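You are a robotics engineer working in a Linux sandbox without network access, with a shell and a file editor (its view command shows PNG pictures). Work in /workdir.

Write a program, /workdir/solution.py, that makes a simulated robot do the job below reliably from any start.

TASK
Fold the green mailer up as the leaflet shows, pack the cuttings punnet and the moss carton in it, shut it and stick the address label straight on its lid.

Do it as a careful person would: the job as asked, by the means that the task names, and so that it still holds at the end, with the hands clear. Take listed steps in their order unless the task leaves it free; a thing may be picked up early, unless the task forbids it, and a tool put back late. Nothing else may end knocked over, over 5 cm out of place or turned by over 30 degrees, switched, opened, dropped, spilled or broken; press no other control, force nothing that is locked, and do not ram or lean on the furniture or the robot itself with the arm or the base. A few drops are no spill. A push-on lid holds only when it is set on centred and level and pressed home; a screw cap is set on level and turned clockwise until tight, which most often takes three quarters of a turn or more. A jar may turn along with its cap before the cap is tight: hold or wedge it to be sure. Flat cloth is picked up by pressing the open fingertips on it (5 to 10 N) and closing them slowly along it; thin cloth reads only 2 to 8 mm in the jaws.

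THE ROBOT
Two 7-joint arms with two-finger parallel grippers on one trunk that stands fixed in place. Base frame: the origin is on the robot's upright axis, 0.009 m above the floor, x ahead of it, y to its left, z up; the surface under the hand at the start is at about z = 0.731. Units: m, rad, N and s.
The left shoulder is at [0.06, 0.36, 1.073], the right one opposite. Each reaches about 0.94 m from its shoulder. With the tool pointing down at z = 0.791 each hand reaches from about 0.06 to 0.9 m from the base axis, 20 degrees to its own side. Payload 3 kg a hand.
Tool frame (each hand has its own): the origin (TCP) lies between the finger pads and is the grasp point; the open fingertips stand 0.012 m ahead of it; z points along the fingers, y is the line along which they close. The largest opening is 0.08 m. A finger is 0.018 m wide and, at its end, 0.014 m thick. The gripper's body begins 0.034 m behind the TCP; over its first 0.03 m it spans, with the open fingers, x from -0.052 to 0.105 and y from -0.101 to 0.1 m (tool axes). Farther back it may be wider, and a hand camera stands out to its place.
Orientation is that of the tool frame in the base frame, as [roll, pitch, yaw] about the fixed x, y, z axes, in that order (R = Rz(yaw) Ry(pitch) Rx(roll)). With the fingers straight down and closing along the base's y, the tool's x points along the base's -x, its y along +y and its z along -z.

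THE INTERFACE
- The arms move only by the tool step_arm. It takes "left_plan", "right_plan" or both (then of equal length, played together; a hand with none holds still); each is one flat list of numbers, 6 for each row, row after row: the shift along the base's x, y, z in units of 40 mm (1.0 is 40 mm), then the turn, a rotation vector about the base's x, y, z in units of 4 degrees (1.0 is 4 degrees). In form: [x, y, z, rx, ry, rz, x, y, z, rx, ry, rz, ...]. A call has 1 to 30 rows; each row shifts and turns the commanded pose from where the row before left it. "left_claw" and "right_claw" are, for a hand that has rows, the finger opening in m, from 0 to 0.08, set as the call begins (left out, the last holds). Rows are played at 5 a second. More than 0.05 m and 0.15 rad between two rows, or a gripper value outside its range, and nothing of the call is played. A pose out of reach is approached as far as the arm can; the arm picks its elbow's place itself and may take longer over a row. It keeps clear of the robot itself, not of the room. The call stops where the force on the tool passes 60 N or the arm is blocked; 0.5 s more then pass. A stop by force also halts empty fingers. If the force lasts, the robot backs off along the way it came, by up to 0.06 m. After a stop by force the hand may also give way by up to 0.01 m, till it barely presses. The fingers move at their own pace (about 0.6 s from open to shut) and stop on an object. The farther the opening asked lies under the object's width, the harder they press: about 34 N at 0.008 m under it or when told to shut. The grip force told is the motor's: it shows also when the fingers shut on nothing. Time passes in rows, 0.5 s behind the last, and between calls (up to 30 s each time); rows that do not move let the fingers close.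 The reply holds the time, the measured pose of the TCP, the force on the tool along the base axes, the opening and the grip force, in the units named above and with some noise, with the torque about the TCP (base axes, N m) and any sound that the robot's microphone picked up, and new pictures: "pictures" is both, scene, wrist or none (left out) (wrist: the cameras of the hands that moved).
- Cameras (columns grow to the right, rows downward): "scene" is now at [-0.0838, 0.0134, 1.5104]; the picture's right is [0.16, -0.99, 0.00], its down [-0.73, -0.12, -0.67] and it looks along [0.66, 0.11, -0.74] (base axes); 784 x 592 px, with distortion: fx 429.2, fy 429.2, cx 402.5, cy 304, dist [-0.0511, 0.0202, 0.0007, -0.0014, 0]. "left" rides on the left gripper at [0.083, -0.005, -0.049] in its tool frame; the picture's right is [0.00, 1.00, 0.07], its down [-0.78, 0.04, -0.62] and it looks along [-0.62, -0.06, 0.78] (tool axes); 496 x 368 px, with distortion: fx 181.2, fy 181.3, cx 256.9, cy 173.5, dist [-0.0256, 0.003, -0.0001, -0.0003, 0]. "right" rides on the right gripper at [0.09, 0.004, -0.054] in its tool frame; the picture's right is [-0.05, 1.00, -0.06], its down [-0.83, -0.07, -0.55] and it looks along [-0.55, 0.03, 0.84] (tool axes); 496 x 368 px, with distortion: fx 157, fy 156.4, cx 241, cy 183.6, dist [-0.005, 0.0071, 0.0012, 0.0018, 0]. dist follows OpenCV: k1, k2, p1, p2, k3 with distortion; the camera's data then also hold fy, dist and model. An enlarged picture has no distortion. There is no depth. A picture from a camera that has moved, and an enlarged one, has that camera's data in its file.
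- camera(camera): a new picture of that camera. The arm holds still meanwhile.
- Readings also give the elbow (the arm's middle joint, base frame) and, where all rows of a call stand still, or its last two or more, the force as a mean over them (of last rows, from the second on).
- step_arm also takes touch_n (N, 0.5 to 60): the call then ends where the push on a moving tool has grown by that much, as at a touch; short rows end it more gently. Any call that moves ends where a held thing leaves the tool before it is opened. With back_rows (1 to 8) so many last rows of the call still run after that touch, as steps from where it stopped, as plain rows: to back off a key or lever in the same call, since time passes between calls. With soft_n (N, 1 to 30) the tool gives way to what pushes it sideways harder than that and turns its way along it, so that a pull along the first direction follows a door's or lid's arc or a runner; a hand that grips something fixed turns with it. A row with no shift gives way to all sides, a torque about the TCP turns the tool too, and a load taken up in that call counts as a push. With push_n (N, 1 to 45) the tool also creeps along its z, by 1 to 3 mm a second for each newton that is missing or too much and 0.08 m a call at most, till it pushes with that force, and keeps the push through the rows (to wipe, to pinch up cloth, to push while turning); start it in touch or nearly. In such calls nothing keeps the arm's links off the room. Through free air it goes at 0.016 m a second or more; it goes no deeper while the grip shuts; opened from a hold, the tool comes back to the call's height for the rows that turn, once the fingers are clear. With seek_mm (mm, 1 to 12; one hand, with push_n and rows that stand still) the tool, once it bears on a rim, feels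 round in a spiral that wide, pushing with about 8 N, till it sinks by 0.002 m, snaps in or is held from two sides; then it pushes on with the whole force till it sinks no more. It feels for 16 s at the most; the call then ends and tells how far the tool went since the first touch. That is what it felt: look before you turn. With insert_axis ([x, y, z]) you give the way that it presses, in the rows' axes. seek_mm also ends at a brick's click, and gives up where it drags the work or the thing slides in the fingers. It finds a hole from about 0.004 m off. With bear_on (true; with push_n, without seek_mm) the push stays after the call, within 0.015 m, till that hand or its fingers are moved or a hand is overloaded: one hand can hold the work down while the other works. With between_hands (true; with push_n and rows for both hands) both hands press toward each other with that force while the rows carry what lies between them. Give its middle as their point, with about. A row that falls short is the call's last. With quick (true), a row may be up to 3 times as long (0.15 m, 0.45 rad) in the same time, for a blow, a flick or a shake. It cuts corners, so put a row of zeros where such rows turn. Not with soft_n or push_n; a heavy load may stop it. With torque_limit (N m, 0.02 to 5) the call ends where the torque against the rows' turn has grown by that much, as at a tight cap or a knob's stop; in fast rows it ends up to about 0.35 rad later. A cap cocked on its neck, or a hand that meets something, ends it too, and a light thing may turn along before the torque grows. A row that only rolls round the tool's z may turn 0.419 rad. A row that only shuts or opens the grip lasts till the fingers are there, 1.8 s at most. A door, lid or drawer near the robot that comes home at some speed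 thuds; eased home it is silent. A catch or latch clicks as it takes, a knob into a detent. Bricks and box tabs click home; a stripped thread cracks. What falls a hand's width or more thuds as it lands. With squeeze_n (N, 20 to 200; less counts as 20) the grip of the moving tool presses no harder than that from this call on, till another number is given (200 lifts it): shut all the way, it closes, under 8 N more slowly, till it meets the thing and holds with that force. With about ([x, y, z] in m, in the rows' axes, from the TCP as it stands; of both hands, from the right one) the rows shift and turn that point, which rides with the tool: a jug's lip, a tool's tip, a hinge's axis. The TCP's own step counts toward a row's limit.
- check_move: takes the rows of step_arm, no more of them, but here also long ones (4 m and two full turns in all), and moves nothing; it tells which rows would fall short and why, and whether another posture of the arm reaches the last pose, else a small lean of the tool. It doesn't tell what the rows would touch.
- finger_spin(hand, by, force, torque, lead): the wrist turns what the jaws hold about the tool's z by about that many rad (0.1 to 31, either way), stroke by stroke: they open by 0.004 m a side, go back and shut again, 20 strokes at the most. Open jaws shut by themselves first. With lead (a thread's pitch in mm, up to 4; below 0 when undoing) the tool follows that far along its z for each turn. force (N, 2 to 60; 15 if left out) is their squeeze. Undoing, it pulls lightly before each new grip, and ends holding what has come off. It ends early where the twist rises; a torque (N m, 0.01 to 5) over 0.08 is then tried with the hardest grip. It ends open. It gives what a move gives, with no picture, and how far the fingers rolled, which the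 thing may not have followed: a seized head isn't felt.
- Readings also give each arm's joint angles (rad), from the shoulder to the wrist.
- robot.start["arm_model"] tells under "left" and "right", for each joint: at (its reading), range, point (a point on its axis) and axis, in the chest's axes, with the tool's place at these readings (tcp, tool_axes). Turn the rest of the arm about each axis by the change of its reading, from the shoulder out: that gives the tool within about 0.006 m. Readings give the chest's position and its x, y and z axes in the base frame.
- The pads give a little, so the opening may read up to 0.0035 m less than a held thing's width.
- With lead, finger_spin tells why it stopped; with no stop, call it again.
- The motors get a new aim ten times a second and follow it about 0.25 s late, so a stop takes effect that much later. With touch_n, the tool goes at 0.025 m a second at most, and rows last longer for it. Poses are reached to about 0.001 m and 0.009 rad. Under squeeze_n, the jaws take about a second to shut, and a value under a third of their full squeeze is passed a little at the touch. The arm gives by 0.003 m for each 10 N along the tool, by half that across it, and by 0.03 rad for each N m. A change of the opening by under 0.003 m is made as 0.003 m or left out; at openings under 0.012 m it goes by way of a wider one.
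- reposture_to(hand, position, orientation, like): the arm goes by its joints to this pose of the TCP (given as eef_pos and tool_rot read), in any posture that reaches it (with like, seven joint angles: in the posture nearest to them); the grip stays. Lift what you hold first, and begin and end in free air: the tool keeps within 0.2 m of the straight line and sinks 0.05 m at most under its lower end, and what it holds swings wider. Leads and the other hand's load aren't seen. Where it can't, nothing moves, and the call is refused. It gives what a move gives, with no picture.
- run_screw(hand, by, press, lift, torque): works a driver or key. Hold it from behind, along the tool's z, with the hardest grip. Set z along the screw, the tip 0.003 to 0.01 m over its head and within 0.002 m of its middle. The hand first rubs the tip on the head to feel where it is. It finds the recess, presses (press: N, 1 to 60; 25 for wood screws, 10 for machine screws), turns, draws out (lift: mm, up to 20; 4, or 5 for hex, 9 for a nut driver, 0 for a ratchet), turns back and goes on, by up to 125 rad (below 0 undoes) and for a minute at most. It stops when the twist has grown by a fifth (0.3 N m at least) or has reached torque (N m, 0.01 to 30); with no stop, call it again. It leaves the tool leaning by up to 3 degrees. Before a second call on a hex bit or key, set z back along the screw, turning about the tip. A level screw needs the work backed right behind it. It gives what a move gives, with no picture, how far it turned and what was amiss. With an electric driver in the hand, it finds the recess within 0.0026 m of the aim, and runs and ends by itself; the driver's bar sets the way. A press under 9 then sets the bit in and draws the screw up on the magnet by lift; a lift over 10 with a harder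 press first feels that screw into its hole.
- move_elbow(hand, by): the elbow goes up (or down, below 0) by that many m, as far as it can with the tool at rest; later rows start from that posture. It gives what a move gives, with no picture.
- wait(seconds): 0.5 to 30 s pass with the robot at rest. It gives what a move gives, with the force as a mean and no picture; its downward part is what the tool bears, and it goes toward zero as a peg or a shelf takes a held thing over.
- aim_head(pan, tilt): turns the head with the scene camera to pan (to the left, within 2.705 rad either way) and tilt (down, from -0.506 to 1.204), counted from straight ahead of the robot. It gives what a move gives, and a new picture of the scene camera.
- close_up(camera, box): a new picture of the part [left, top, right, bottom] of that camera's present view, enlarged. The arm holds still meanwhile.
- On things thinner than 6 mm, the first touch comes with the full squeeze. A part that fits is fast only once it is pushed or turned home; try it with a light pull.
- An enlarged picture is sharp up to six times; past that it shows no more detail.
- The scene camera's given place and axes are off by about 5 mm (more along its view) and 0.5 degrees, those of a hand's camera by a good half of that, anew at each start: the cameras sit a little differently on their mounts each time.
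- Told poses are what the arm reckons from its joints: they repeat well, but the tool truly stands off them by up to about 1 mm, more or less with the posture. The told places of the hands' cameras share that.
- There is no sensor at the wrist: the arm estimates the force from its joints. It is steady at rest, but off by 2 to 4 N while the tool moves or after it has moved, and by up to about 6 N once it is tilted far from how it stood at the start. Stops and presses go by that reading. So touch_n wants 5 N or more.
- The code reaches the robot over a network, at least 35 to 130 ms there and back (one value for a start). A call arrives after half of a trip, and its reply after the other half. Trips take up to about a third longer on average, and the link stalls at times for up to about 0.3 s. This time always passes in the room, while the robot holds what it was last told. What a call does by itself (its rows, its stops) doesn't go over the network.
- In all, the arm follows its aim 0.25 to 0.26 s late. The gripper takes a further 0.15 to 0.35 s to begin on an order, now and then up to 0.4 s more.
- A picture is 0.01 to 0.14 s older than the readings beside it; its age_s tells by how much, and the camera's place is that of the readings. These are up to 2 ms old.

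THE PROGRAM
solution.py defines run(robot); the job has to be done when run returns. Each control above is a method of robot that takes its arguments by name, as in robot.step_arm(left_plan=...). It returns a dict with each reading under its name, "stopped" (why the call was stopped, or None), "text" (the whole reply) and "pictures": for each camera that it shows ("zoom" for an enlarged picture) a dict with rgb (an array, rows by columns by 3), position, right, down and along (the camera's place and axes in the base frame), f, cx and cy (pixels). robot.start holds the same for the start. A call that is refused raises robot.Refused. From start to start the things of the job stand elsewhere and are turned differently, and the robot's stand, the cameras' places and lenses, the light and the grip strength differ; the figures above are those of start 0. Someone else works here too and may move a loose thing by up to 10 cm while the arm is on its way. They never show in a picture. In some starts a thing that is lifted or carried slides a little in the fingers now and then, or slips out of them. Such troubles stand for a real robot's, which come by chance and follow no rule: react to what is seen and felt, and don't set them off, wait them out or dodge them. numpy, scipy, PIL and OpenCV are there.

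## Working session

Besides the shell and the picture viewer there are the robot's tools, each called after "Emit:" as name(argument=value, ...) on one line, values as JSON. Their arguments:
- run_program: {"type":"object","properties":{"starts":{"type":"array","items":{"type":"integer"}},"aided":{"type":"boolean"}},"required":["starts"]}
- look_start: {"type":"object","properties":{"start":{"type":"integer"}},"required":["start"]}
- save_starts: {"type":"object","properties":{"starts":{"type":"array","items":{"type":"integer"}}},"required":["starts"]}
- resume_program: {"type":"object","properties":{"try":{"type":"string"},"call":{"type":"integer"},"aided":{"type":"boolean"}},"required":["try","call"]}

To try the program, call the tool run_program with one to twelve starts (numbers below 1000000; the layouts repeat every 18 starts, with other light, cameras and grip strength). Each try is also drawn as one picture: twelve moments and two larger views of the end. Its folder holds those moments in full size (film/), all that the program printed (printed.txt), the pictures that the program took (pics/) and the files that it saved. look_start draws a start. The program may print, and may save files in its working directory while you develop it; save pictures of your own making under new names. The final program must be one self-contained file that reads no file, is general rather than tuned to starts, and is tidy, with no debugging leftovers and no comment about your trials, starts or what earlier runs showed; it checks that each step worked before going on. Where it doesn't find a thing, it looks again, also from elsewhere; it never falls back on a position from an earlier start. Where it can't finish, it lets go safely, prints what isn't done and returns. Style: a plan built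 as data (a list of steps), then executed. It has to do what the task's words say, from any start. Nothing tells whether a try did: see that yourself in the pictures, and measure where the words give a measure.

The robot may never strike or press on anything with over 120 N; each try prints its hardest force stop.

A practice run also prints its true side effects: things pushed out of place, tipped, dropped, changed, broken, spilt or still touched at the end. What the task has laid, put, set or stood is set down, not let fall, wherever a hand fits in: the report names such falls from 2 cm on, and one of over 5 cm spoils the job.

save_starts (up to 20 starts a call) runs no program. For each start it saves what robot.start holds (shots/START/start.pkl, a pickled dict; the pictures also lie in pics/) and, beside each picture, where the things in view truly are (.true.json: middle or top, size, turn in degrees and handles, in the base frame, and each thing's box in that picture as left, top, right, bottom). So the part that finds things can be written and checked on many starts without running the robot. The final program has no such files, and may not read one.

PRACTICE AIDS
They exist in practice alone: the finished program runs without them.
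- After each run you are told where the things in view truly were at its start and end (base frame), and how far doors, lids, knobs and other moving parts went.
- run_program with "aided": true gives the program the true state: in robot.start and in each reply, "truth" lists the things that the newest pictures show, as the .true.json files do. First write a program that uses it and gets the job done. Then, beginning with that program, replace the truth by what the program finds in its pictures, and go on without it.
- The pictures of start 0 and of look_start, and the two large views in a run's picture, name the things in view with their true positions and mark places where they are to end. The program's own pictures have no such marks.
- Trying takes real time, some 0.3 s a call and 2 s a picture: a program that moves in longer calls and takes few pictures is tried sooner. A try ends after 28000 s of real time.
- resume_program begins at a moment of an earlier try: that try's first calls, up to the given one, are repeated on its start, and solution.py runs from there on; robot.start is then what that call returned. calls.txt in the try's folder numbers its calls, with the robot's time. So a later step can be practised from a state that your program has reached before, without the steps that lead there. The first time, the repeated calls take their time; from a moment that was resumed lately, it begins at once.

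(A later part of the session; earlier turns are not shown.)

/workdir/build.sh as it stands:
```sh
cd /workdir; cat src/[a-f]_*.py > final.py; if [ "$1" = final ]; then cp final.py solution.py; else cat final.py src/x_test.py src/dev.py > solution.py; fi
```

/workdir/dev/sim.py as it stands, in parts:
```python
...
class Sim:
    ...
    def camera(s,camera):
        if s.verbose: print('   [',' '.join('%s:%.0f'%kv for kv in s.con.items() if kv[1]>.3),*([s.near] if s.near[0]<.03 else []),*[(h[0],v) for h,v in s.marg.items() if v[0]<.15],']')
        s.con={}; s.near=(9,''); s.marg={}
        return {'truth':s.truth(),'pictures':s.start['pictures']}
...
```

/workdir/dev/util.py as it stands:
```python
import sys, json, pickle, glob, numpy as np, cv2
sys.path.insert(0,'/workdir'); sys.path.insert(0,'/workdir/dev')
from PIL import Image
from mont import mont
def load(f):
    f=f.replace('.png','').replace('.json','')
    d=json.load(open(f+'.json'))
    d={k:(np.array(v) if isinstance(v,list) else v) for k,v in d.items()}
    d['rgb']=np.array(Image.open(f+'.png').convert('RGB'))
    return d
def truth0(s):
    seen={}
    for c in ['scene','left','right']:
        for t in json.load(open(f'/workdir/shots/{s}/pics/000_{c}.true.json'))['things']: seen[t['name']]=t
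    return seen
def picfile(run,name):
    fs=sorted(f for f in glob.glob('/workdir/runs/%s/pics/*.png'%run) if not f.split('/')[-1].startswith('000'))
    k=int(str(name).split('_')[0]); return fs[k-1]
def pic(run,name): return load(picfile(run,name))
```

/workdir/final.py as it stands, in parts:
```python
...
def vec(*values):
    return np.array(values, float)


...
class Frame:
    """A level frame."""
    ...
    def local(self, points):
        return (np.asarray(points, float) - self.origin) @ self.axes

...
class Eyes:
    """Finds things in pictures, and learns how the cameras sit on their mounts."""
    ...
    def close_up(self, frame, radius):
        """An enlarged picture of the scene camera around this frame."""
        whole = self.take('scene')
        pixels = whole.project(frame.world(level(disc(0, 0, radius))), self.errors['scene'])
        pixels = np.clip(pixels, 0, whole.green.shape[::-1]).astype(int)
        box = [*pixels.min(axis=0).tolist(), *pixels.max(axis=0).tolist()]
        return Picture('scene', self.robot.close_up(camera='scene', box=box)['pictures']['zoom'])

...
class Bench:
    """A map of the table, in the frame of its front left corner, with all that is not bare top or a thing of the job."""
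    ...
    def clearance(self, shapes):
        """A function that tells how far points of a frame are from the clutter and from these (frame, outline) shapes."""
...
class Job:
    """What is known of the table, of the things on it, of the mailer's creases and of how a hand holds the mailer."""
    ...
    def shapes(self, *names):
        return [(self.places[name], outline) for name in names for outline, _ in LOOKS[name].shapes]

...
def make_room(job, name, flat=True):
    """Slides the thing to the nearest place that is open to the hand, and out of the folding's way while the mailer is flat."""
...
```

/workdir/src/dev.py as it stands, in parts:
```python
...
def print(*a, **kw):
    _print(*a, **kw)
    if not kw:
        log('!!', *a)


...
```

```bash
cd /workdir; sed -n 1,60p runs/079_start167/log.txt | cut -c1-150; grep -n -B12 -A8 '!! Could' runs/079_start159/log.txt | cut -c1-150
```

```text
0 0s STEP 0 find the things | before: 0 0
7 10s   find mailer 001_scene True
17 30s   calib 0.87 None
18 30s   find feeder 005_scene True
19 30s   find punnet 006_scene True
20 30s   find carton 007_scene True
21 30s STEP 1 choose where to work | before: 3 5
21 30s STEP 2 make room at the punnet | before: 0 0
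24 39s   find punnet 009_right True
31 70s   > stopped in row 5 (right hand): the force on the tool passed its limit 
31 70s !! Could not make room at the punnet: stopped in row 5 (right hand): the force on the tool passed its limit at 60 N (the readings are from afte
43 98s   find punnet 010_right True
47 107s   find punnet 011_right True
51 117s   find punnet 012_right True
55 126s   find punnet 013_right True
58 139s   > stopped in row 22 (right hand): the force on the tool passed its limit
58 139s !! Could not make room at the punnet: stopped in row 22 (right hand): the force on the tool passed its limit at 60 N (the readings are from af
70 163s   find punnet 014_right True
73 170s   find punnet 015_right True
77 179s   find punnet 016_right True
81 189s   find punnet 017_right True
84 192s   find punnet 018_right True
84 192s !! Could not make room at the punnet: the punnet is not where it was seen
97 228s   find punnet 019_right True
102 246s   find punnet 020_right False
107 259s   find punnet 021_scene True
111 270s   find punnet 022_right True
121 288s   find punnet 023_right True
121 288s STEP 3 make room at the carton | before: 3 29
121 288s STEP 4 bring the mailer to the edge | before: 0 0
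127 297s   look 024 0.77  
131 299s   look 027 0.78  
142 317s   look 030 0.66  
146 320s   look 033 0.73  
156 334s   look 036 0.73  
160 335s   look 039 0.75  
170 346s   look 042 0.76  
170 346s STEP 5 tune the cameras | before: 20 6
192 383s   calib 0.88 None
192 383s STEP 6 crease the front and back walls | before: 3 4
203 397s   look 052 0.83  
211 412s   look 055 0.70  fw=30? 
218 419s   look 058 0.75  
235 452s   look 061 0.84  fw=38? bw=27? 
235 452s STEP 7 put the creased mailer in place | before: 26 16
240 455s   look 064 0.85  
240 455s STEP 8 raise the back wall | before: 2 16
246 458s   look 067 0.86  
257 492s   look 070 0.79  bw=85? 
257 492s STEP 9 raise the front wall | before: 16 17
268 506s   look 073 0.74  l=5? 
280 533s   look 076 0.73  fw=84? bw=73? 
280 533s STEP 10 put the walled mailer in place | before: 34 9
280 533s STEP 11 fold the right ears in | before: 0 0
286 541s   look 079 0.74  
307 590s   look 082 0.71  fw=71? bw=67? rfe=86? rbe=89? 
307 590s STEP 12 fold the left ears in | before: 31 5
319 613s   look 085 0.76  
340 663s   look 088 0.73  lfe=92? lbe=89? 
340 663s STEP 13 set the back wall upright | before: 4 22
55-364 579s STEP 18 fold the right wing | before: 2 4
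56-374 596s   look 100 0.69  
57-388 618s   look 103 0.79  
58-401 647s   look 106 0.65  rlw=102? 
59-401 647s STEP 19 draw the box near | before: 26 5
60-411 667s   look 109 0.79  
61-417 681s STEP 20 fold the tuck flap | before: 4 3
62-425 692s   look 112 0.81  
63-437 708s   look 115 0.76  
64-450 737s   look 118 0.70  l=-56? tf=67? 
65-450 737s STEP 21 pack the punnet | before: 23 8
66-453 742s   find punnet 121_right True
67:455 746s !! Could not pack the punnet: the fingers came down on something
68-483 822s   look 122 0.81  l=-51? 
69-495 855s   find punnet 125_right True
70-498 858s   find punnet 126_right True
71-502 867s   find punnet 127_right True
72-512 880s   find punnet 128_right True
73-516 889s   find punnet 129_right True
74-530 920s   rode 130_right [0.47 0.63]
75-533 923s   find punnet 132_right True
```

```bash
cd /workdir && python3 - <<'EOF'
import pickle,numpy as np
for run,lo,hi in (('079_start167',0,125),('079_start159',450,520)):
    D=pickle.load(open('runs/%s/data.pkl'%run,'rb'))
    for d in D:
        if d['kind']=='find' and lo<=d['n']<=hi and d['name'] in('punnet','feeder'):
            print(run,d['n'],d['file'],d['name'],np.round(d['area'][0]),round(d['area'][1]),'->',d['found'] and (np.round(d['found'][0]),round(d['found'][1])))
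EOF
sed -n 22,34p runs/079_start167/calls.txt | cut -c1-220; cat dev/m.py
```

```text
079_start167 18 005_scene feeder [ 583. -128.  735.] -90 -> (array([544., -85., 735.]), -69)
079_start167 19 006_scene punnet [ 583. -128.  735.] -90 -> (array([573.,  34., 735.]), -162)
079_start167 24 009_right punnet [573.  34. 735.] -162 -> (array([574.,  31., 735.]), -162)
079_start167 43 010_right punnet [574.  31. 735.] -162 -> (array([624., -15., 735.]), -249)
079_start167 47 011_right punnet [624. -15. 735.] -249 -> (array([562., -13., 735.]), -160)
079_start167 51 012_right punnet [562. -13. 735.] -160 -> (array([651., -43., 735.]), -250)
079_start167 55 013_right punnet [651. -43. 735.] -250 -> (array([ 760., -113.,  735.]), -219)
079_start167 70 014_right punnet [ 760. -113.  735.] -219 -> (array([637., -92., 735.]), -159)
079_start167 73 015_right punnet [637. -92. 735.] -159 -> (array([623., -62., 735.]), -73)
079_start167 77 016_right punnet [623. -62. 735.] -73 -> (array([620.,  32., 735.]), -161)
079_start167 81 017_right punnet [620.  32. 735.] -161 -> (array([592., -79., 735.]), -161)
079_start167 84 018_right punnet [592. -79. 735.] -161 -> (array([643., -29., 735.]), -250)
079_start167 97 019_right punnet [643. -29. 735.] -250 -> (array([ 776., -108.,  735.]), -269)
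079_start167 102 020_right punnet [ 776. -108.  735.] -269 -> None
079_start167 107 021_scene punnet [583. -78. 735.] -90 -> (array([437., -27., 735.]), -84)
079_start167 111 022_right punnet [437. -27. 735.] -84 -> (array([436., -23., 735.]), -83)
079_start167 121 023_right punnet [ 441. -143.  735.] -103 -> (array([ 442., -139.,  735.]), -102)
079_start159 453 121_right punnet [ 577. -195.  748.] -135 -> (array([ 577., -194.,  748.]), -136)
079_start159 495 125_right punnet [ 577. -194.  748.] -136 -> (array([ 531., -154.,  748.]), -145)
079_start159 498 126_right punnet [ 531. -154.  748.] -145 -> (array([ 529., -154.,  748.]), -145)
079_start159 502 127_right punnet [ 529. -154.  748.] -145 -> (array([ 533., -154.,  748.]), -145)
079_start159 512 128_right punnet [ 531. -168.  748.] -140 -> (array([ 532., -168.,  748.]), -140)
079_start159 516 129_right punnet [ 532. -168.  748.] -140 -> (array([ 528., -168.,  748.]), -141)
22 35.3 s step_arm
23 38.7 s step_arm
24 38.7 s camera
25 51.5 s step_arm
26 52.9 s step_arm
27 54.9 s step_arm
28 55.9 s step_arm
29 62.5 s step_arm
30 69.0 s step_arm
31 70.5 s step_arm
32 72.0 s step_arm
33 72.8 s step_arm
34 73.6 s step_arm
"""python3 dev/m.py RUN_startS k1,k2,... [cols scale]: montage of the k-th pictures of a run -> /tmp/m.png"""
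import sys; sys.path.insert(0,'/workdir/dev')
from util import *
fs=[picfile(sys.argv[1],k) for k in sys.argv[2].split(',')]; print([f.split('/')[-1] for f in fs])
ims=[cv2.resize(np.array(Image.open(f).convert('RGB')),(640,480),interpolation=cv2.INTER_CUBIC) for f in fs]
mont(ims,'/tmp/m.png',int(sys.argv[3]) if len(sys.argv)>3 else min(3,len(fs)),float(sys.argv[4]) if len(sys.argv)>4 else 0.8)
```

```bash
cd /workdir && cat src/b_vision.py | sed -n 1,175p
```

```text
# ---------------------------------------------------------------- the things

CARD = 3.0
HALF_DEPTH, HALF_LENGTH, WALL = 51.5, 88.0, 63.0
EAR_HINGE, WING_HINGE, LID, TUCK, SIDE_FLAP = 84.5, 76.0, 99.0, 57.5, 130.7


def oblong(x0, x1, y0, y1):
    return vec((x0, y0), (x1, y0), (x1, y1), (x0, y1))


def disc(x, y, radius):
    return (x, y) + radius * heading(np.arange(0, 360, 30)).T


def along(outline, spacing):
    """Points spread along a closed outline, and the outline's direction at each."""
    points, ways = [], []
    for a, b in zip(outline, np.roll(outline, -1, axis=0)):
        count = int(np.linalg.norm(b - a) / spacing) + 1
        points += [a + (b - a) * (i + 0.5) / count for i in range(count)]
        ways += [unit(b - a)] * count
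    return np.array(points), np.array(ways)


def level(points, z=0):
    return np.insert(np.asarray(points, float), 2, z, axis=-1)


def die_cut():
    """The flat mailer. Each panel has the panel it hangs on, a point and the axis of its crease, and its outline."""
    panels = {
        'base': (None, None, None, oblong(-88, 88, -51.5, 51.5)),
        'front wall': ('base', (0, -51.5), (-1, 0), oblong(-85.5, 85.5, -114.5, -51.5)),
        'back wall': ('base', (0, 51.5), (1, 0), oblong(-85.5, 85.5, 51.5, 114.5)),
        'lid': ('back wall', (0, 114.5), (1, 0), oblong(-78, 78, 114.5, 213.5)),
        'tuck flap': ('lid', (0, 213.5), (1, 0), vec((-73, 213.5), (73, 213.5), (73, 251), (67, 265), (53, 271),
                                                     (-53, 271), (-67, 265), (-73, 251)))}
    ear = vec((85.5, 54.5), (128, 54.5), (132, 58.5), (132, 97), (108, 111.5), (85.5, 113))
    wing = vec((78, 117), (85, 118), (100, 125), (120, 144), (131, 160), (131, 189.5), (78, 208))
    inner = vec((158, -48.7), (218.7, -46.3), (218.7, 46.3), (158, 48.7))
    for end, side in SIDE.items():
        for name, parent, crease, outline in (('front ear', 'front wall', EAR_HINGE, ear * [1, -1]),
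                                              ('back ear', 'back wall', EAR_HINGE, ear),
                                              ('outer wall', 'base', 88, oblong(88, 151, -53, 53)),
                                              ('wall top', end + ' outer wall', 151, oblong(151, 158, -49, 49)),
                                              ('inner wall', end + ' wall top', 158, inner),
                                              ('lid wing', 'lid', WING_HINGE, wing)):
            panels[end + ' ' + name] = parent, (side * crease, 0), (0, -side), outline * [side, 1]
    return panels


def folded(angles):
    """For each panel, the turn and the shift that take it from the flat mailer to where these creases put it."""
    poses = {'base': (np.eye(3), vec(0, 0, CARD / 2))}
    for name, (parent, point, axis, _) in list(PANELS.items())[1:]:
        axes = poses[parent][0] @ spin(vec(*axis, 0) * angles[name])
        poses[name] = axes, poses[parent][1] + (poses[parent][0] - axes) @ vec(*point, 0)
    return poses


PANELS = die_cut()
RIMS = {name: along(panel[3], 7) for name, panel in PANELS.items()}
OUTLINES = {name: np.linspace(panel[3], np.roll(panel[3], -1, axis=0), 10, endpoint=False, axis=1).reshape(-1, 2)
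            for name, panel in PANELS.items()}

# A thing from above: its height, the height of its marks, the grain in which it is sought, its coloured shapes,
# of which the first is its outline, and the turn after which that outline is the same again.
Look = namedtuple('Look', 'height marks grain shapes period', defaults=[180])
DARK_GREEN = vec(55, 70, 65)
PRINT = [(oblong(-26, 26, -38, 38), (220, 215, 210)), (oblong(-21, 21, 25, 34), (130, 128, 125)),
         (oblong(-19, 19, -31, -14), (140, 138, 135))]
LOOKS = {
    'mailer': Look(CARD, CARD, 8, [(panel[3], (50, 100, 65)) for panel in PANELS.values()], 360),
    'punnet': Look(22, 11, 3, [(oblong(-57.5, 57.5, -23, 23), (145, 142, 140)), (disc(-37, 0, 14), (70, 100, 65)),
                               (disc(0, 0, 14), (85, 75, 95)), (disc(37, 0, 14), (90, 62, 62))]),
    'carton': Look(17, 17, 3, [(oblong(-50, 50, -20, 20), (170, 125, 90)), (oblong(-44, 44, -16, 16), (215, 205, 185)),
                               (oblong(-38, 38, -2, 12), (95, 125, 90)), (oblong(-26, 26, -12, -6), (155, 145, 130))]),
    'feeder': Look(75, 75, 3, [(oblong(-60, 60, -14, 104), (55, 58, 68)), (oblong(-46, 46, -15, -7), (165, 165, 165)),
                               *PRINT], 360),
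    'label': Look(0, 0, 2, PRINT)}
CAMERAS = ('scene', 'left', 'right')
MOUNT_LEEWAY = [7] * 3 + [0.7] * 3 + ([3.5] * 3 + [0.4] * 3) * 2
LIKENESS = 0.3
TABLE_THICKNESS = 25


# ---------------------------------------------------------------- seeing

class Picture:
    """A camera's picture. Its mount error is a shift and a turn in the camera's own axes."""

    def __init__(self, camera, data):
        self.camera, self.data = camera, data
        self.rgb = np.asarray(data['rgb'], np.float32)
        self.place = 1000 * vec(*data['position'])
        self.axes = vec(data['right'], data['down'], data['along'])
        red, green, blue = cv2.split(cv2.GaussianBlur(self.rgb, (0, 0), 0.6))
        self.green = (green - 0.7 * red - 0.3 * blue) / (green + 12)

    def project(self, points, error):
        data = self.data
        local = ((points - self.place) @ self.axes.T - error[:3]) @ spin(error[3:])
        x, y = np.moveaxis(np.clip(local[..., :2] / np.maximum(local[..., 2:], 1), -2.2, 2.2), -1, 0)
        k1, k2, p1, p2, k3 = data.get('dist', np.zeros(5))
        r2 = x * x + y * y
        bulge = 1 + r2 * (k1 + r2 * (k2 + r2 * k3))
        x, y = x * bulge + 2 * p1 * x * y + p2 * (r2 + 2 * x * x), y * bulge + 2 * p2 * x * y + p1 * (r2 + 2 * y * y)
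        return np.stack([data['cx'] + data['f'] * x, data['cy'] + data.get('fy', data['f']) * y], axis=-1)


def sample(image, pixels, beyond=0):
    return cv2.remap(image, pixels.astype(np.float32), None, cv2.INTER_LINEAR, borderValue=[beyond] * 4)


def grid(xs, ys):
    return np.stack(np.meshgrid(xs, ys), axis=-1)


def tones(rgb):
    """Brightness and two hues, on scales in which the light only adds a constant."""
    red, green, blue = np.moveaxis(np.log(rgb + 10), -1, 0)
    return np.stack([green, 2 * (green - red), 2 * (blue - green)], axis=-1).astype(np.float32)


def bareness(rgb, ground):
    """How well the hue matches the bare table's, from 0 to 1."""
    hue = tones(ground)[1:]
    return 1 - np.minimum(np.linalg.norm(tones(rgb)[..., 1:] - hue, axis=-1) / (0.1 + np.linalg.norm(hue) / 2), 1)


def paint(image, outline, colour):
    cv2.fillPoly(image, [np.round(16 * outline).astype(np.int32)], np.ravel(colour).tolist(), shift=4)


def drawing(look, ground, light, grain):
    """How the thing should look on this ground, and where the drawing's first pixel lies in the thing's frame."""
    corners = np.vstack([outline for outline, _ in look.shapes])
    first = corners.min(axis=0) - 3 * look.grain
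    width, height = ((corners.max(axis=0) + 3 * look.grain - first) / grain + 1).astype(int)
    image = np.full((3 * height, 3 * width, 3), ground, np.float32)
    for outline, colour in look.shapes:
        paint(image, 3 * (outline - first) / grain + 1, np.minimum(light * vec(*colour), 255))
    return cv2.GaussianBlur(image, (0, 0), 2)[1::3, 1::3], first


class Eyes:
    """Finds things in pictures, and learns how the cameras sit on their mounts."""

    def __init__(self, robot):
        self.robot = robot
        self.errors = {camera: np.zeros(6) for camera in CAMERAS}

    def take(self, camera):
        return Picture(camera, self.robot.camera(camera=camera)['pictures'][camera])

    def close_up(self, frame, radius):
        """An enlarged picture of the scene camera around this frame."""
        whole = self.take('scene')
        pixels = whole.project(frame.world(level(disc(0, 0, radius))), self.errors['scene'])
        pixels = np.clip(pixels, 0, whole.green.shape[::-1]).astype(int)
        box = [*pixels.min(axis=0).tolist(), *pixels.max(axis=0).tolist()]
        return Picture('scene', self.robot.close_up(camera='scene', box=box)['pictures']['zoom'])

    def top_view(self, picture, frame, points, z=0):
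        return sample(picture.rgb, picture.project(frame.world(level(points, z)), self.errors[picture.camera]))

    def ground(self, picture, near):
        """The table's colour around this place: it is the warmest that covers much of it."""
        around = self.top_view(picture, Frame(near, 0), grid(*[np.arange(-240, 240, 8)] * 2)).reshape(-1, 3)
        around = around[around.min(axis=1) > 0]
        if len(around) < 200:
            raise Trouble('the %s camera does not show the place' % picture.camera)
```

```bash
cd /workdir && sed -n 176,230p src/b_vision.py; cat src/c_bench.py; python3 dev/m.py 079_start167 6,9,10,11,12,13,14,20,21 3 0.7
```

```text
        warmth = around[:, 0] / around[:, 2]
        return np.median(around[warmth >= np.percentile(warmth, 65)], axis=0)

    def find(self, picture, name, area, extent, on_table=True):
        """The thing's frame, no farther than this (x, y) from the area's origin, or None where nothing looks like it."""
        look = LOOKS[name]
        ground = self.ground(picture, area.origin) if on_table else DARK_GREEN
        light = ground.mean() / 130 if on_table else 1

        def match(template, first, grain, frame, span):
            ends = first + grain * (vec(*template.shape[1::-1]) - 0.5) + span
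            points = grid(*[np.arange(a - span, b, grain) for a, b in zip(first, ends)])
            view = self.top_view(picture, frame, points, look.marks)
            view = tones(cv2.GaussianBlur(np.where(view > 0, view, ground), (0, 0), 0.6))
            view[::2] += 0.02
            scores = cv2.matchTemplate(view, tones(template), cv2.TM_CCOEFF_NORMED)
            places = frame.world(level(points[:scores.shape[0], :scores.shape[1]] - first))
            scores[(np.abs(area.local(places)[..., :2]) > extent).any(axis=2)] = -1
            return scores.max(), Frame(places.reshape(-1, 3)[scores.argmax()], frame.yaw)

        best = area
        for grain, span, turns in ((look.grain, np.hypot(*extent), np.arange(0, 360, 10)),
                                   (look.grain / 3, 14, np.arange(-7, 8))):
            template, first = drawing(look, ground, light, grain)
            score, best = max((match(template, first, grain, best.moved(yaw=by), span) for by in turns),
                              key=lambda found: found[0])
        return Frame(best.origin, wrapped(best.yaw, area.yaw, look.period)) if score > LIKENESS else None

    def rode_along(self, before, after, frame, points):
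        """Whether what lay at these points has moved with the camera between two pictures rather than stayed."""
        first = before.project(frame.world(level(points)), self.errors[before.camera])
        views = sample(before.rgb, first), sample(after.rgb, first), self.top_view(after, frame, points)
        _, riding, staying = np.corrcoef([(view - view.mean(axis=(0, 1))).ravel() for view in views])[0]
        return riding > max(staying, 0.5)

    def faces(self, picture, box, angles):
        """For each panel ahead of the camera, the height of the face that it sees, and that face's outline in the picture."""
        eye, faces = box.local(picture.place), {}
        for name, (axes, shift) in folded(angles).items():
            z = np.sign((eye - shift) @ axes[:, 2]) * CARD / 2
            points = box.world(level(OUTLINES[name], z) @ axes.T + shift)
            ahead = points[(points - picture.place) @ picture.axes[2] > 10]
            if len(ahead) > 2:
                faces[name] = z, picture.project(ahead, self.errors[picture.camera])
        return faces

    def shadow(self, picture, faces, scale):
        mask = np.zeros(scale * np.array(picture.green.shape), np.uint8)
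        for _, outline in faces.values():
            paint(mask, scale * outline, 255)
        return mask

    def cover(self, pictures, box, angles):
        """How much green the mailer would cover if it stood and were folded like this, less what else it would."""
        masks = [self.shadow(picture, self.faces(picture, box, angles), 1) > 0 for picture in pictures]


# ---------------------------------------------------------------- room on the table

def rim(*outlines):
    return np.vstack([along(outline, 12)[0] for outline in outlines])


def gap(a, b):
    return np.linalg.norm((a.origin - b.origin)[:2])


def astray(a, b):
    """How far two frames of the mailer are apart, their turn included."""
    return np.hypot(gap(a, b), 2.5 * wrapped(a.yaw - b.yaw))


# Seen from above: the body of an upright hand, and how far the folding reaches low down and at the feeder's height.
HAND_BODY = rim(oblong(-23, 23, -102, 102), oblong(-52, 105, -15, 15))
LOW_REACH = [oblong(-275, 272, -100, 60), oblong(-145, 145, -130, 285)]
HIGH_REACH = rim(oblong(0, 245, -141, 141), oblong(0, 286, -60, 60), oblong(0, 355, -80, -5), oblong(-135, 135, 0, 275))


class Bench:
    """A map of the table, in the frame of its front left corner, with all that is not bare top or a thing of the job."""

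    FIRST, GRAIN = vec(-300, -300), 3

    def __init__(self, eyes, picture, frame, things):
        self.frame = frame
        points = self.FIRST + self.GRAIN * grid(np.arange(520), np.arange(320))
        view = cv2.GaussianBlur(eyes.top_view(picture, frame, points), (0, 0), 1)
        ground, eye = eyes.ground(picture, frame.world([600, 200, 0])), frame.local(picture.place)
        odd = (bareness(view, ground) < 0.4) | (view[..., 1] < 0.55 * ground[1])
        self.clutter = (odd & (points > (15, 10)).all(axis=2)).astype(np.uint8)
        self.clutter[(points < 200).all(axis=2)] = 0
        known = np.zeros_like(self.clutter)
        for name, place in things.items():
            for outline, _ in LOOKS[name].shapes:
                foot = frame.local(place.world(level(outline)))
                top = eye + (foot - eye) * eye[2] / (eye[2] - LOOKS[name].height)
                paint(known, cv2.convexHull(self.cells(frame, np.vstack([foot, top])[:, :2]))[:, 0], 1)
        self.clutter[ndimage.distance_transform_edt(known == 0) < 22 / self.GRAIN] = 0
        self.clutter = cv2.morphologyEx(self.clutter, cv2.MORPH_OPEN, np.ones((4, 4)))

    def cells(self, frame, points):
        return ((self.frame.local(frame.world(level(points)))[:, :2] - self.FIRST) / self.GRAIN).astype(np.float32)

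    def inset(self, frame, points):
        """How far each of these points lies within the table's front and left edges."""
        return self.frame.local(frame.world(level(points)))[:, :2].min(axis=1)

    def clearance(self, shapes):
        """A function that tells how far points of a frame are from the clutter and from these (frame, outline) shapes."""
        mask = self.clutter.copy()
        for frame, outline in shapes:
            paint(mask, self.cells(frame, outline), 1)
        distance = self.GRAIN * (ndimage.distance_transform_edt(mask == 0) - ndimage.distance_transform_edt(mask))
        return lambda frame, points: sample(distance, self.cells(frame, points)[None]).min()


def route(start, toll, remaining, step, twist):
    """The cheapest chain of frames from this one to one where nothing remains; toll tells what passing a frame costs."""
    queue, seen = [(0, 0, [(0, 0, 0)])], {(0, 0, 0)}

    def frame(cell):
        return start.moved(step * cell[0], step * cell[1], 0, twist * cell[2])

    while len(seen) < 40000:
        _, cost, chain = heapq.heappop(queue)
        if remaining(frame(chain[-1])) <= 0:
            return [frame(cell) for cell in chain]
        for move in itertools.product((-1, 0, 1), repeat=3):
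            cell = tuple(a + b for a, b in zip(chain[-1], move))
            if cell not in seen:
                seen.add(cell)
                total = cost + step * np.linalg.norm(move) * (1 + toll(frame(cell)))
                heapq.heappush(queue, (total + remaining(frame(cell)), total, chain + [cell]))
    raise Trouble('there is no room on the table')
['023_scene.png', '029_right.png', '054_right.png', '059_right.png', '064_right.png', '069_right.png', '088_right.png', '127_right.png', '133_scene.png']
```

View /tmp/m.png

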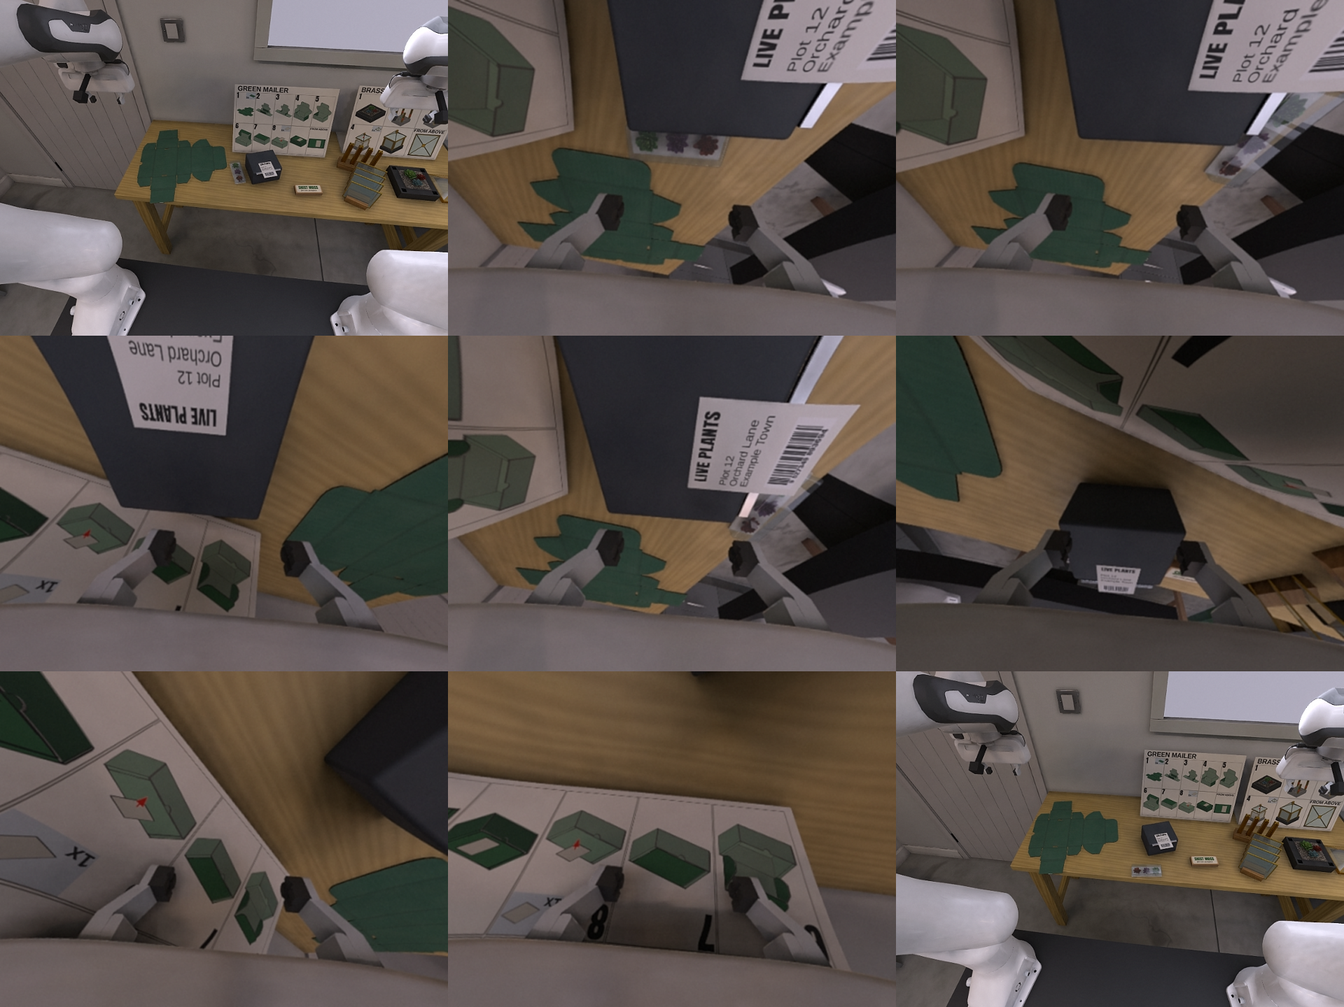

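```bash
cd /workdir && cat dev/peek.py; sed -n 1,40p dev/relook.py; cat dev/util.py | head -50
```

```text
import numpy as np
def run(robot):
    T = {}
    for c in ('scene', 'left', 'right'):
        r = robot.camera(camera=c)
        for t in r['truth']:
            T[t['name'].replace('green mailer ', '')] = t
    print({k: v['now'] for k, v in T.items() if 'now' in v and any(w in k for w in ('lid', 'flap', 'front wall', 'back wall'))})
    print({k: (v['centre'], v['yaw'], v.get('tilt')) for k, v in T.items() if k in ('green mailer', 'moss carton', 'cuttings punnet')})
    print({k: r[k] for k in r if k.endswith(('eef_pos', 'force', 'opening'))})
"""python3 dev/relook.py 'runglob' [step substring] [draw]: replays Job.look offline with final.py and compares with the truth."""
from util import *
import os, importlib.util
os.system('cd /workdir; cat src/a_motion.py src/b_vision.py src/c_bench.py src/d_job.py src/e_steps.py src/f_plan.py > /tmp/cur.py')
sp=importlib.util.spec_from_file_location('cur','/tmp/cur.py'); S=importlib.util.module_from_spec(sp); sp.loader.exec_module(S)
def short(k): return ''.join(w[0] for w in k.split())
def looks(pattern, step=''):
    for f in sorted(glob.glob('/workdir/runs/%s/data.pkl'%pattern)):
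        for d in pickle.load(open(f,'rb')):
            if d['kind']=='look' and step in d['step']: yield f.split('/')[-2],d
def mkjob(run,d):
    job=S.Job.__new__(S.Job); job.eyes=S.Eyes(None); job.eyes.errors=dict(d['errors']); job.box=S.Frame(*d['box']); job.angles=dict(d['angles']); job.loose=('front wall','back wall','lid','tuck flap')
    job.pics={c:S.Picture(c,pic(run,f)) for c,f in zip(S.CAMERAS,d['files'])}; job.eyes.take=lambda c: job.pics[c]; return job
def true_state(job,d):
    T=d['T']; t=T['green mailer']
    return S.Frame([*1000*np.array(t['centre'][:2]),job.box.origin[2]],t['yaw']),{k:(T[k]['now'] if k in T else v) for k,v in job.angles.items()}
def report(job,d,keys=(),tol=6):
    b,a=true_state(job,d); o='d=%.1f,%.1f,%.1f%s'%(*job.box.local(b.origin)[:2],S.wrapped(b.yaw-job.box.yaw),'' if 'green mailer' in d['fresh'] else '?')
    return o+''.join(' %s=%.0f%s(%.0f)'%(short(k),a[k],'' if k in d['fresh'] else '?',job.angles[k]) for k in a if k in keys or (abs(a[k]-job.angles[k])>tol and k in d['fresh']))
def draw(job,box=None,angles=None,size=(496,368)):
    out=[]
    for c,p in job.pics.items():
        im=np.clip(p.rgb*1.8,0,255).astype(np.uint8); k=3; im=cv2.resize(im,None,fx=k,fy=k,interpolation=cv2.INTER_CUBIC); F=job.eyes.faces(p,box or job.box,angles or job.angles)
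        for z,o in F.values(): cv2.polylines(im,[np.round((o+.5)*k).astype(np.int32)],True,(255,0,255),1)
        pts=np.vstack([o for _,o in F.values()])*k; lo=np.clip(pts.min(0)-60,0,None).astype(int); hi=(pts.max(0)+60).astype(int)
        out.append(cv2.resize(im[lo[1]:hi[1],lo[0]:hi[0]] if im[lo[1]:hi[1],lo[0]:hi[0]].size else im,size,interpolation=cv2.INTER_AREA))
    return np.hstack(out)
if __name__=='__main__':
    rows=[]
    for run,d in looks(sys.argv[1],sys.argv[2] if len(sys.argv)>2 else ''):
        job=mkjob(run,d)
        try: job.look(d['worked'],d.get('states',({},))); f=''
        except S.Trouble: f='FAILED'
        print(run,d['files'][0][:3],d['step'][:22],report(job,d,d['worked'] or ()),f); len(sys.argv)>3 and rows.append(draw(job))
    if len(sys.argv)>3: Image.fromarray(np.vstack(rows[:4])).save('/tmp/m.png')
import sys, json, pickle, glob, numpy as np, cv2
sys.path.insert(0,'/workdir'); sys.path.insert(0,'/workdir/dev')
from PIL import Image
from mont import mont
def load(f):
    f=f.replace('.png','').replace('.json','')
    d=json.load(open(f+'.json'))
    d={k:(np.array(v) if isinstance(v,list) else v) for k,v in d.items()}
    d['rgb']=np.array(Image.open(f+'.png').convert('RGB'))
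    return d
def truth0(s):
    seen={}
    for c in ['scene','left','right']:
        for t in json.load(open(f'/workdir/shots/{s}/pics/000_{c}.true.json'))['things']: seen[t['name']]=t
    return seen
def picfile(run,name):
    fs=sorted(f for f in glob.glob('/workdir/runs/%s/pics/*.png'%run) if not f.split('/')[-1].startswith('000'))
    k=int(str(name).split('_')[0]); return fs[k-1]
def pic(run,name): return load(picfile(run,name))
```

```bash
cd /workdir && cat dev/dry.py
```

```text
"""Kinematics-only run of the whole plan: reach, joint margins, arm spacing, hand-to-feeder room. python3 dev/dry.py 0,1,2 [v]"""
import sys,os,pickle,time; sys.path[:0]=['/workdir','/workdir/dev']
os.environ['OPENBLAS_NUM_THREADS']='1'; os.system('sh /workdir/build.sh')
import sim; from sim import Arm,A,HP,Rot,rod,truth0
import final as S; from final import *
from multiprocessing import Pool
cv2.setNumThreads(1)
BN=pickle.load(open('/workdir/dev/benches.pkl','rb'))
def dense(v):
    v=A(v,float); return np.unique(np.vstack([a+(v-a)*t for a in v for t in(0,.17,.33,.5)]).round(),axis=0)
PTS={k:dense(v) for k,v in HP.items()}; ALL=np.vstack(list(PTS.values())); WHO=sum(([k]*len(v) for k,v in PTS.items()),[])
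def boxd(f,p,lo,hi):
    q=f.local(p); d=np.maximum(A(lo)-q,q-A(hi)); d=np.linalg.norm(np.maximum(d,0),axis=1)+np.minimum(d.max(1),0); return round(d.min()),WHO[d.argmin()]
class Dry:
    Refused=sim.Refused
    def __init__(s,n):
        st=s.st=pickle.load(open(f'/workdir/shots/{n}/start.pkl','rb')); s.clutter,tb,th=BN[n]; s.tb=Frame(*tb); s.th={k.replace('label','feeder'):Frame(*v) for k,v in th.items()}
        s.clutter[:262,:243]=0; s.clutter[:196,243:380]=0
        s.arm={h:Arm(st['arm_model'][h],A(st['chest position'])) for h in HANDS}; s.aim={h:(A(st[h+'_eef_pos']),Rot.from_euler('xyz',st[h+'_tool_rot']).as_matrix()) for h in HANDS}
        s.claw=dict.fromkeys(HANDS,.08); s.t=0; s.calls=0; s.step=''; s.reset(); s.start=s.reply()
    def reset(s): s.marg={}; s.near=(9,''); s.fd=(999,''); s.wall=(999,''); s.rep=[]; s.trunk=999
    def reply(s,stopped=None):
        r={'stopped':stopped,'text':'click'*(.007 in s.claw.values()),'time_s':s.t,'left_grasp_force':0,'right_grasp_force':0}; s.calls+=1
        for h in HANDS: r.update({h+'_eef_pos':s.aim[h][0],h+'_tool_rot':Rot.from_matrix(s.aim[h][1]).as_euler('xyz'),h+'_force':[0,0,0],h+'_opening':max(s.claw[h],.044 if 'pack' in s.step else .003),h+'_joint angles':s.arm[h].q})
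        return r
    def step_arm(s,left_plan=None,right_plan=None,left_claw=None,right_claw=None,touch_n=None,**kw):
        rows={h:A(p).reshape(-1,6) for h,p in zip(HANDS,(left_plan,right_plan)) if p is not None}
        for h,c in zip(HANDS,(left_claw,right_claw)):
            if c is not None: assert h in rows and 0<=c<=.08; s.claw[h]=c
        n=len(next(iter(rows.values()))); assert n<=30; s.t+=.6+n*.2
        for i in range(n):
            for h,r in rows.items():
                assert np.linalg.norm(r[i,:3])<=1.25 and np.linalg.norm(r[i,3:])<=2.14
                s.aim[h]=s.aim[h][0]+r[i,:3]*.04*(.41 if touch_n==6 else 1),spin(r[i,3:]*4)@s.aim[h][1]
                a=s.arm[h]; e=a.ik(*s.aim[h]); mg=np.minimum(a.q-a.rg[:,0],a.rg[:,1]-a.q)
                s.marg[h]=min(s.marg.get(h,(9,0)),(round(float(mg.min() if e<.002 else -e),3),int(mg.argmin())+1))
                p=1000*s.aim[h][0]+ALL@s.aim[h][1].T
                s.fd=min(s.fd,boxd(s.th['feeder'],p,(-60,-14,0),(60,104,75)),boxd(s.th['feeder'],p,(-26,-38,70),(26,0,76)))
                s.wall=min(s.wall,boxd(s.tb,p,(-900,505,0),(2000,900,900)),boxd(s.tb,p,(460,330,0),(1400,900,140)),boxd(s.tb,p,(460,380,0),(1400,900,285)))
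                s.trunk=min(s.trunk,p[:,0].min())
            cl,cr=(s.arm[h].caps() for h in HANDS)
            pl,pr=(A([np.linspace(v[0],v[1],7) for v in c.values()]) for c in(cl,cr)); rr=A([v[2] for v in cl.values()])
            D=np.linalg.norm(pl[:,None,:,None]-pr[None,:,None],axis=-1).min((2,3))-rr[:,None]-rr; ia,ib=np.unravel_index(D.argmin(),D.shape)
            s.near=min(s.near,(round(float(D.min()),3),list(cl)[ia]+'/'+list(cl)[ib]))
            D=np.linalg.norm(pl[:2,None,:,None]-pl[None,5:,None],axis=-1).min((2,3))-rr[:2,None]-rr[5:]; ia,ib=np.unravel_index(D.argmin(),D.shape)
            s.near=min(s.near,(round(float(D.min()),3),'own '+list(cl)[ia]+'/'+list(cl)[ib+5]))
        if os.environ.get('TR','@') in s.step:
            for h in rows:
                B=s.job.box; print('   ',h[0],B.local(1000*s.aim[h][0]).round().astype(int),(B.axes.T@-s.aim[h][1][:,2]).round(1),'cam%.0f'%azimuth(s.aim[h][1][:,0]),s.arm[h].q.round(1),s.marg[h],s.near if s.near[0]<.045 else '',s.fd if s.fd[0]<15 else '',flush=True)
            s.reset()
        return s.reply('touch' if touch_n==6 else None)
    def wait(s,seconds): s.t+=seconds; return s.reply()
    def reposture_to(s,hand,position,orientation,like):
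        a=s.arm[hand]; s.rep.append(hand[0]); a.q=np.clip(like,*a.rg.T); a.ik(*s.aim[hand],n=60); return s.reply()
REST={'front wall':[0,39,39,39,39,83],'back wall':[0,0,0,24,24,85]}
def one(n):
    r=Dry(n); job=r.job=Job(r); out=[]; rest={k:list(v) for k,v in REST.items()}
    class E:
        errors={}
        take=close_up=lambda *a,**k:None
        table=lambda *a:r.tb
        rode_along=lambda *a:False
        def find(s,p,name,area,ext,**k): return r.th[name] if ext[0]>200 else None if ext[0]==4 else area
        def fit(s,p,box,ang,lee,calibrate=False): return box,ang,1
    job.eyes=E(); job.search=lambda name,*a:r.th[name]
    def look(worked=None,*a,**k):
        if a and 'lid' in a[0][0]: job.angles.update(a[0][0])
        for c in worked or {}:
            job.angles[c]=(rest[c] or [90]).pop(0) if c in rest else 95 if 'ear' in c or 'wing' in c else job.angles[c]
    job.look=look
    def init(s,*a): s.frame,s.clutter=r.tb,r.clutter
    Bench.__init__=init; sl=slide
    def logged(job,hand,frames,*a,**k):
        out.append('    slide %s g%.0f-%.0f %s'%(hand,min(gap(f,SHOULDER[hand]) for f in frames),max(gap(f,SHOULDER[hand]) for f in frames),' > '.join('%.0f,%.0f,%.0f'%(*r.tb.local(f.origin)[:2],f.yaw) for f in (frames[0],frames[len(frames)//2],frames[-1])))); sl(job,hand,frames,*a,**k)
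    S.slide=logged
    if 'JIT' in os.environ:
        un=Arms.untwist; J=float(os.environ['JIT'])
        def jit(s,hand):
            a=r.arm[hand]; sg=SIDE[hand]
            if 'ears' in r.step or 'wing' in r.step or 'roll' in r.step or 'tuck' in r.step or 'near' in r.step or 'shut' in r.step or 'label' in r.step or 'wall' in r.step:
                for _ in range(30):
                    d=np.clip(sg*J-a.q[2],-.05,.05); a.q=a.q+[-d,0,d,0,0,0,0]; a.ik(*r.aim[hand])
                return
            un(s,hand)
        Arms.untwist=jit
    if hasattr(S,'DRY'): S.DRY(job)
    for st in PLAN[:int(os.environ.get('N',99))]:
        r.step=st.name; r.reset(); t0=time.time(); job.arms.heard=''
        if st.name=='put the creased mailer in place' and 'DRIFT' in os.environ: dy,da=eval(os.environ['DRIFT']); job.box=job.box.moved(-2,dy,0,da); job.take_hold()
        try: job.take_hold(*st.hold); st.action(job,*st.arguments)
        except Trouble as e: out.append('  TROUBLE %s %s'%(st.name,e)); break
        w=[f'{h[0]}{v}' for h,v in r.marg.items() if v[0]<.06]+[f'near{r.near}']*(r.near[0]<float(os.environ.get('NEAR',.012)))+[f'feeder{r.fd}']*(r.fd[0]<12)+[f'wall{r.wall}']*(r.wall[0]<15)+['rep'+''.join(r.rep)]*bool(r.rep)+['x%.0f'%r.trunk]*int(r.trunk<170)+['%.0fs cpu'%(time.time()-t0)]*(time.time()-t0>8)
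        if w: out.append('  %s: %s'%(st.name,' '.join(w).replace("'",'').replace(', ',',')))
    return '%d station %.0f,%.0f,%.0f (%.0f) pack +%.0f (%.0f) %.0fs %d calls\n'%(n,*r.tb.local(job.station.origin)[:2],job.station.yaw-r.tb.yaw,gap(job.station,SHOULDER['right']),gap(job.station,job.packing),gap(job.packing,SHOULDER['right']),r.t,r.calls)+'\n'.join(l for l in out if len(sys.argv)>2 or 'slide ' not in l)
if __name__=='__main__':
    for o in Pool(2,maxtasksperchild=1).imap(one,eval('[%s]'%sys.argv[1]) if sys.argv[1]!='all' else range(18)): print(o.rstrip())
```

```bash
cd /workdir && cat > solution.py <<'EOF'
import numpy as np
def run(robot):
    s = robot.start
    print(s['text'][:900])
    T = {}
    for c in ('scene', 'right'):
        r = robot.camera(camera=c)
        for t in r['truth']:
            T[t['name']] = t
    robot.close_up(camera='scene', box=[330, 180, 600, 384])
    print({k: (v['centre'], v['yaw'], v.get('tilt')) for k, v in T.items() if k in ('label feeder', 'moss carton', 'cuttings punnet')})
EOF
cat > /tmp/r.py <<'EOF'
import sys; sys.path.insert(0,'/workdir/dev')
from relook import *
from cur_state import *
EOF
cat > dev/state.py <<'EOF'
"""job_at(run, index): a Job (without robot) in the state kept before that step."""
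from relook import *
def job_at(run,index):
    s=[d for d in pickle.load(open('/workdir/runs/%s/data.pkl'%run,'rb')) if d['kind']=='state' and d['index']==index][0]['state']
    job=S.Job.__new__(S.Job); F=lambda p: p and S.Frame(*p); job.eyes=S.Eyes(None)
    job.box,job.station,job.packing,job.angles=F(s['box']),F(s['station']),F(s['packing']),s['angles']
    job.places={k:F(v) for k,v in s['places'].items()}; job.eyes.errors={k:S.vec(*v) for k,v in s['errors'].items()}
    job.bench=S.Bench.__new__(S.Bench); job.bench.frame=F(s['table']); job.bench.clutter=cv2.imdecode(np.frombuffer(s['clutter'],np.uint8),0)
    return job
EOF
cd dev && python3 - <<'EOF'
from state import *
for run,st in (('079_start167',([574,31,735],-162)),('075_start149',None)):
    job=job_at(run,2)
    if st: job.places['punnet']=S.Frame(*st)
    S.hover=lambda job,name,over: job.places[name]
    def sl(job,hand,frames,height,press,jaws):
        room=job.bench.clearance(job.shapes('feeder'))
        print(run,jaws,len(frames),' '.join('%d:%.0f,%.0f,%.0f r%.0f s%d|'%(i,*f.origin[:2],f.yaw,room(f,S.HAND_BODY),np.sign(f.local(job.places['feeder'].origin)[0])) for i,f in enumerate(frames) if i%2==0))
    S.slide=sl
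    S.make_room(job,'punnet')
EOF
```

```text
079_start167 56 44 0:574,31,-72 r-57 s1| 2:568,50,-72 r-49 s1| 4:562,69,-72 r-30 s1| 6:536,82,-72 r-9 s1| 8:511,95,-77 r13 s1| 10:502,92,-87 r17 s1| 12:486,76,-97 r23 s1| 14:486,76,-107 r32 s1| 16:486,76,-117 r23 s1| 18:486,76,-127 r15 s1| 20:467,70,-137 r11 s1| 22:457,67,-147 r12 s1| 24:448,64,-157 r13 s-1| 26:444,41,-162 r13 s-1| 28:441,19,-167 r15 s-1| 30:447,0,-167 r10 s-1| 32:444,-22,-167 r18 s-1| 34:441,-44,-172 r16 s-1| 36:428,-69,-182 r20 s-1| 38:434,-88,-187 r14 s-1| 40:440,-107,-197 r18 s-1| 42:446,-126,-197 r12 s-1|
075_start149 56 43 0:573,33,-72 r-55 s1| 2:567,52,-72 r-47 s1| 4:561,71,-72 r-28 s1| 6:536,85,-72 r-8 s1| 8:511,98,-77 r16 s1| 10:511,98,-87 r18 s1| 12:511,98,-97 r24 s1| 14:511,98,-107 r34 s1| 16:514,88,-117 r24 s1| 18:505,85,-127 r16 s1| 20:485,79,-137 r11 s1| 22:466,73,-147 r11 s1| 24:447,67,-157 r15 s-1| 26:444,45,-162 r15 s-1| 28:440,23,-162 r11 s-1| 30:446,4,-167 r10 s-1| 32:443,-19,-167 r17 s-1| 34:439,-41,-172 r18 s-1| 36:426,-66,-182 r19 s-1| 38:432,-85,-187 r12 s-1| 40:439,-104,-197 r18 s-1| 42:435,-126,-192 r27 s-1|
```

Emit:
resume_program(try="079_start167", call=31, aided=true)

```text
start 167: the simulator could not run this start; take another
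```

```bash
cd /workdir && ls runs | tail -4; ls runs/080_start167 2>/dev/null; cat runs/080_start167/printed.txt 2>/dev/null | head; ls runs/079_start167 runs/079_start167/film; df -h /workdir | tail -1; free -g | head -2
```

```text
079_start166
079_start167
079_start172
079_start178
runs/079_start167:
calls.txt
data.pkl
film
film.png
log.txt
pics
printed.txt
solution.py

runs/079_start167/film:
00_0s.png
01_84s.png
02_256s.png
03_419s.png
04_532s.png
05_689s.png
06_853s.png
07_947s.png
08_1088s.png
09_1165s.png
10_1237s.png
11_1284s.png
/dev/vda        252G  7.4G   74G  10% /
               total        used        free      shared  buff/cache   available
Mem:               3           0           3           0           0           3
```

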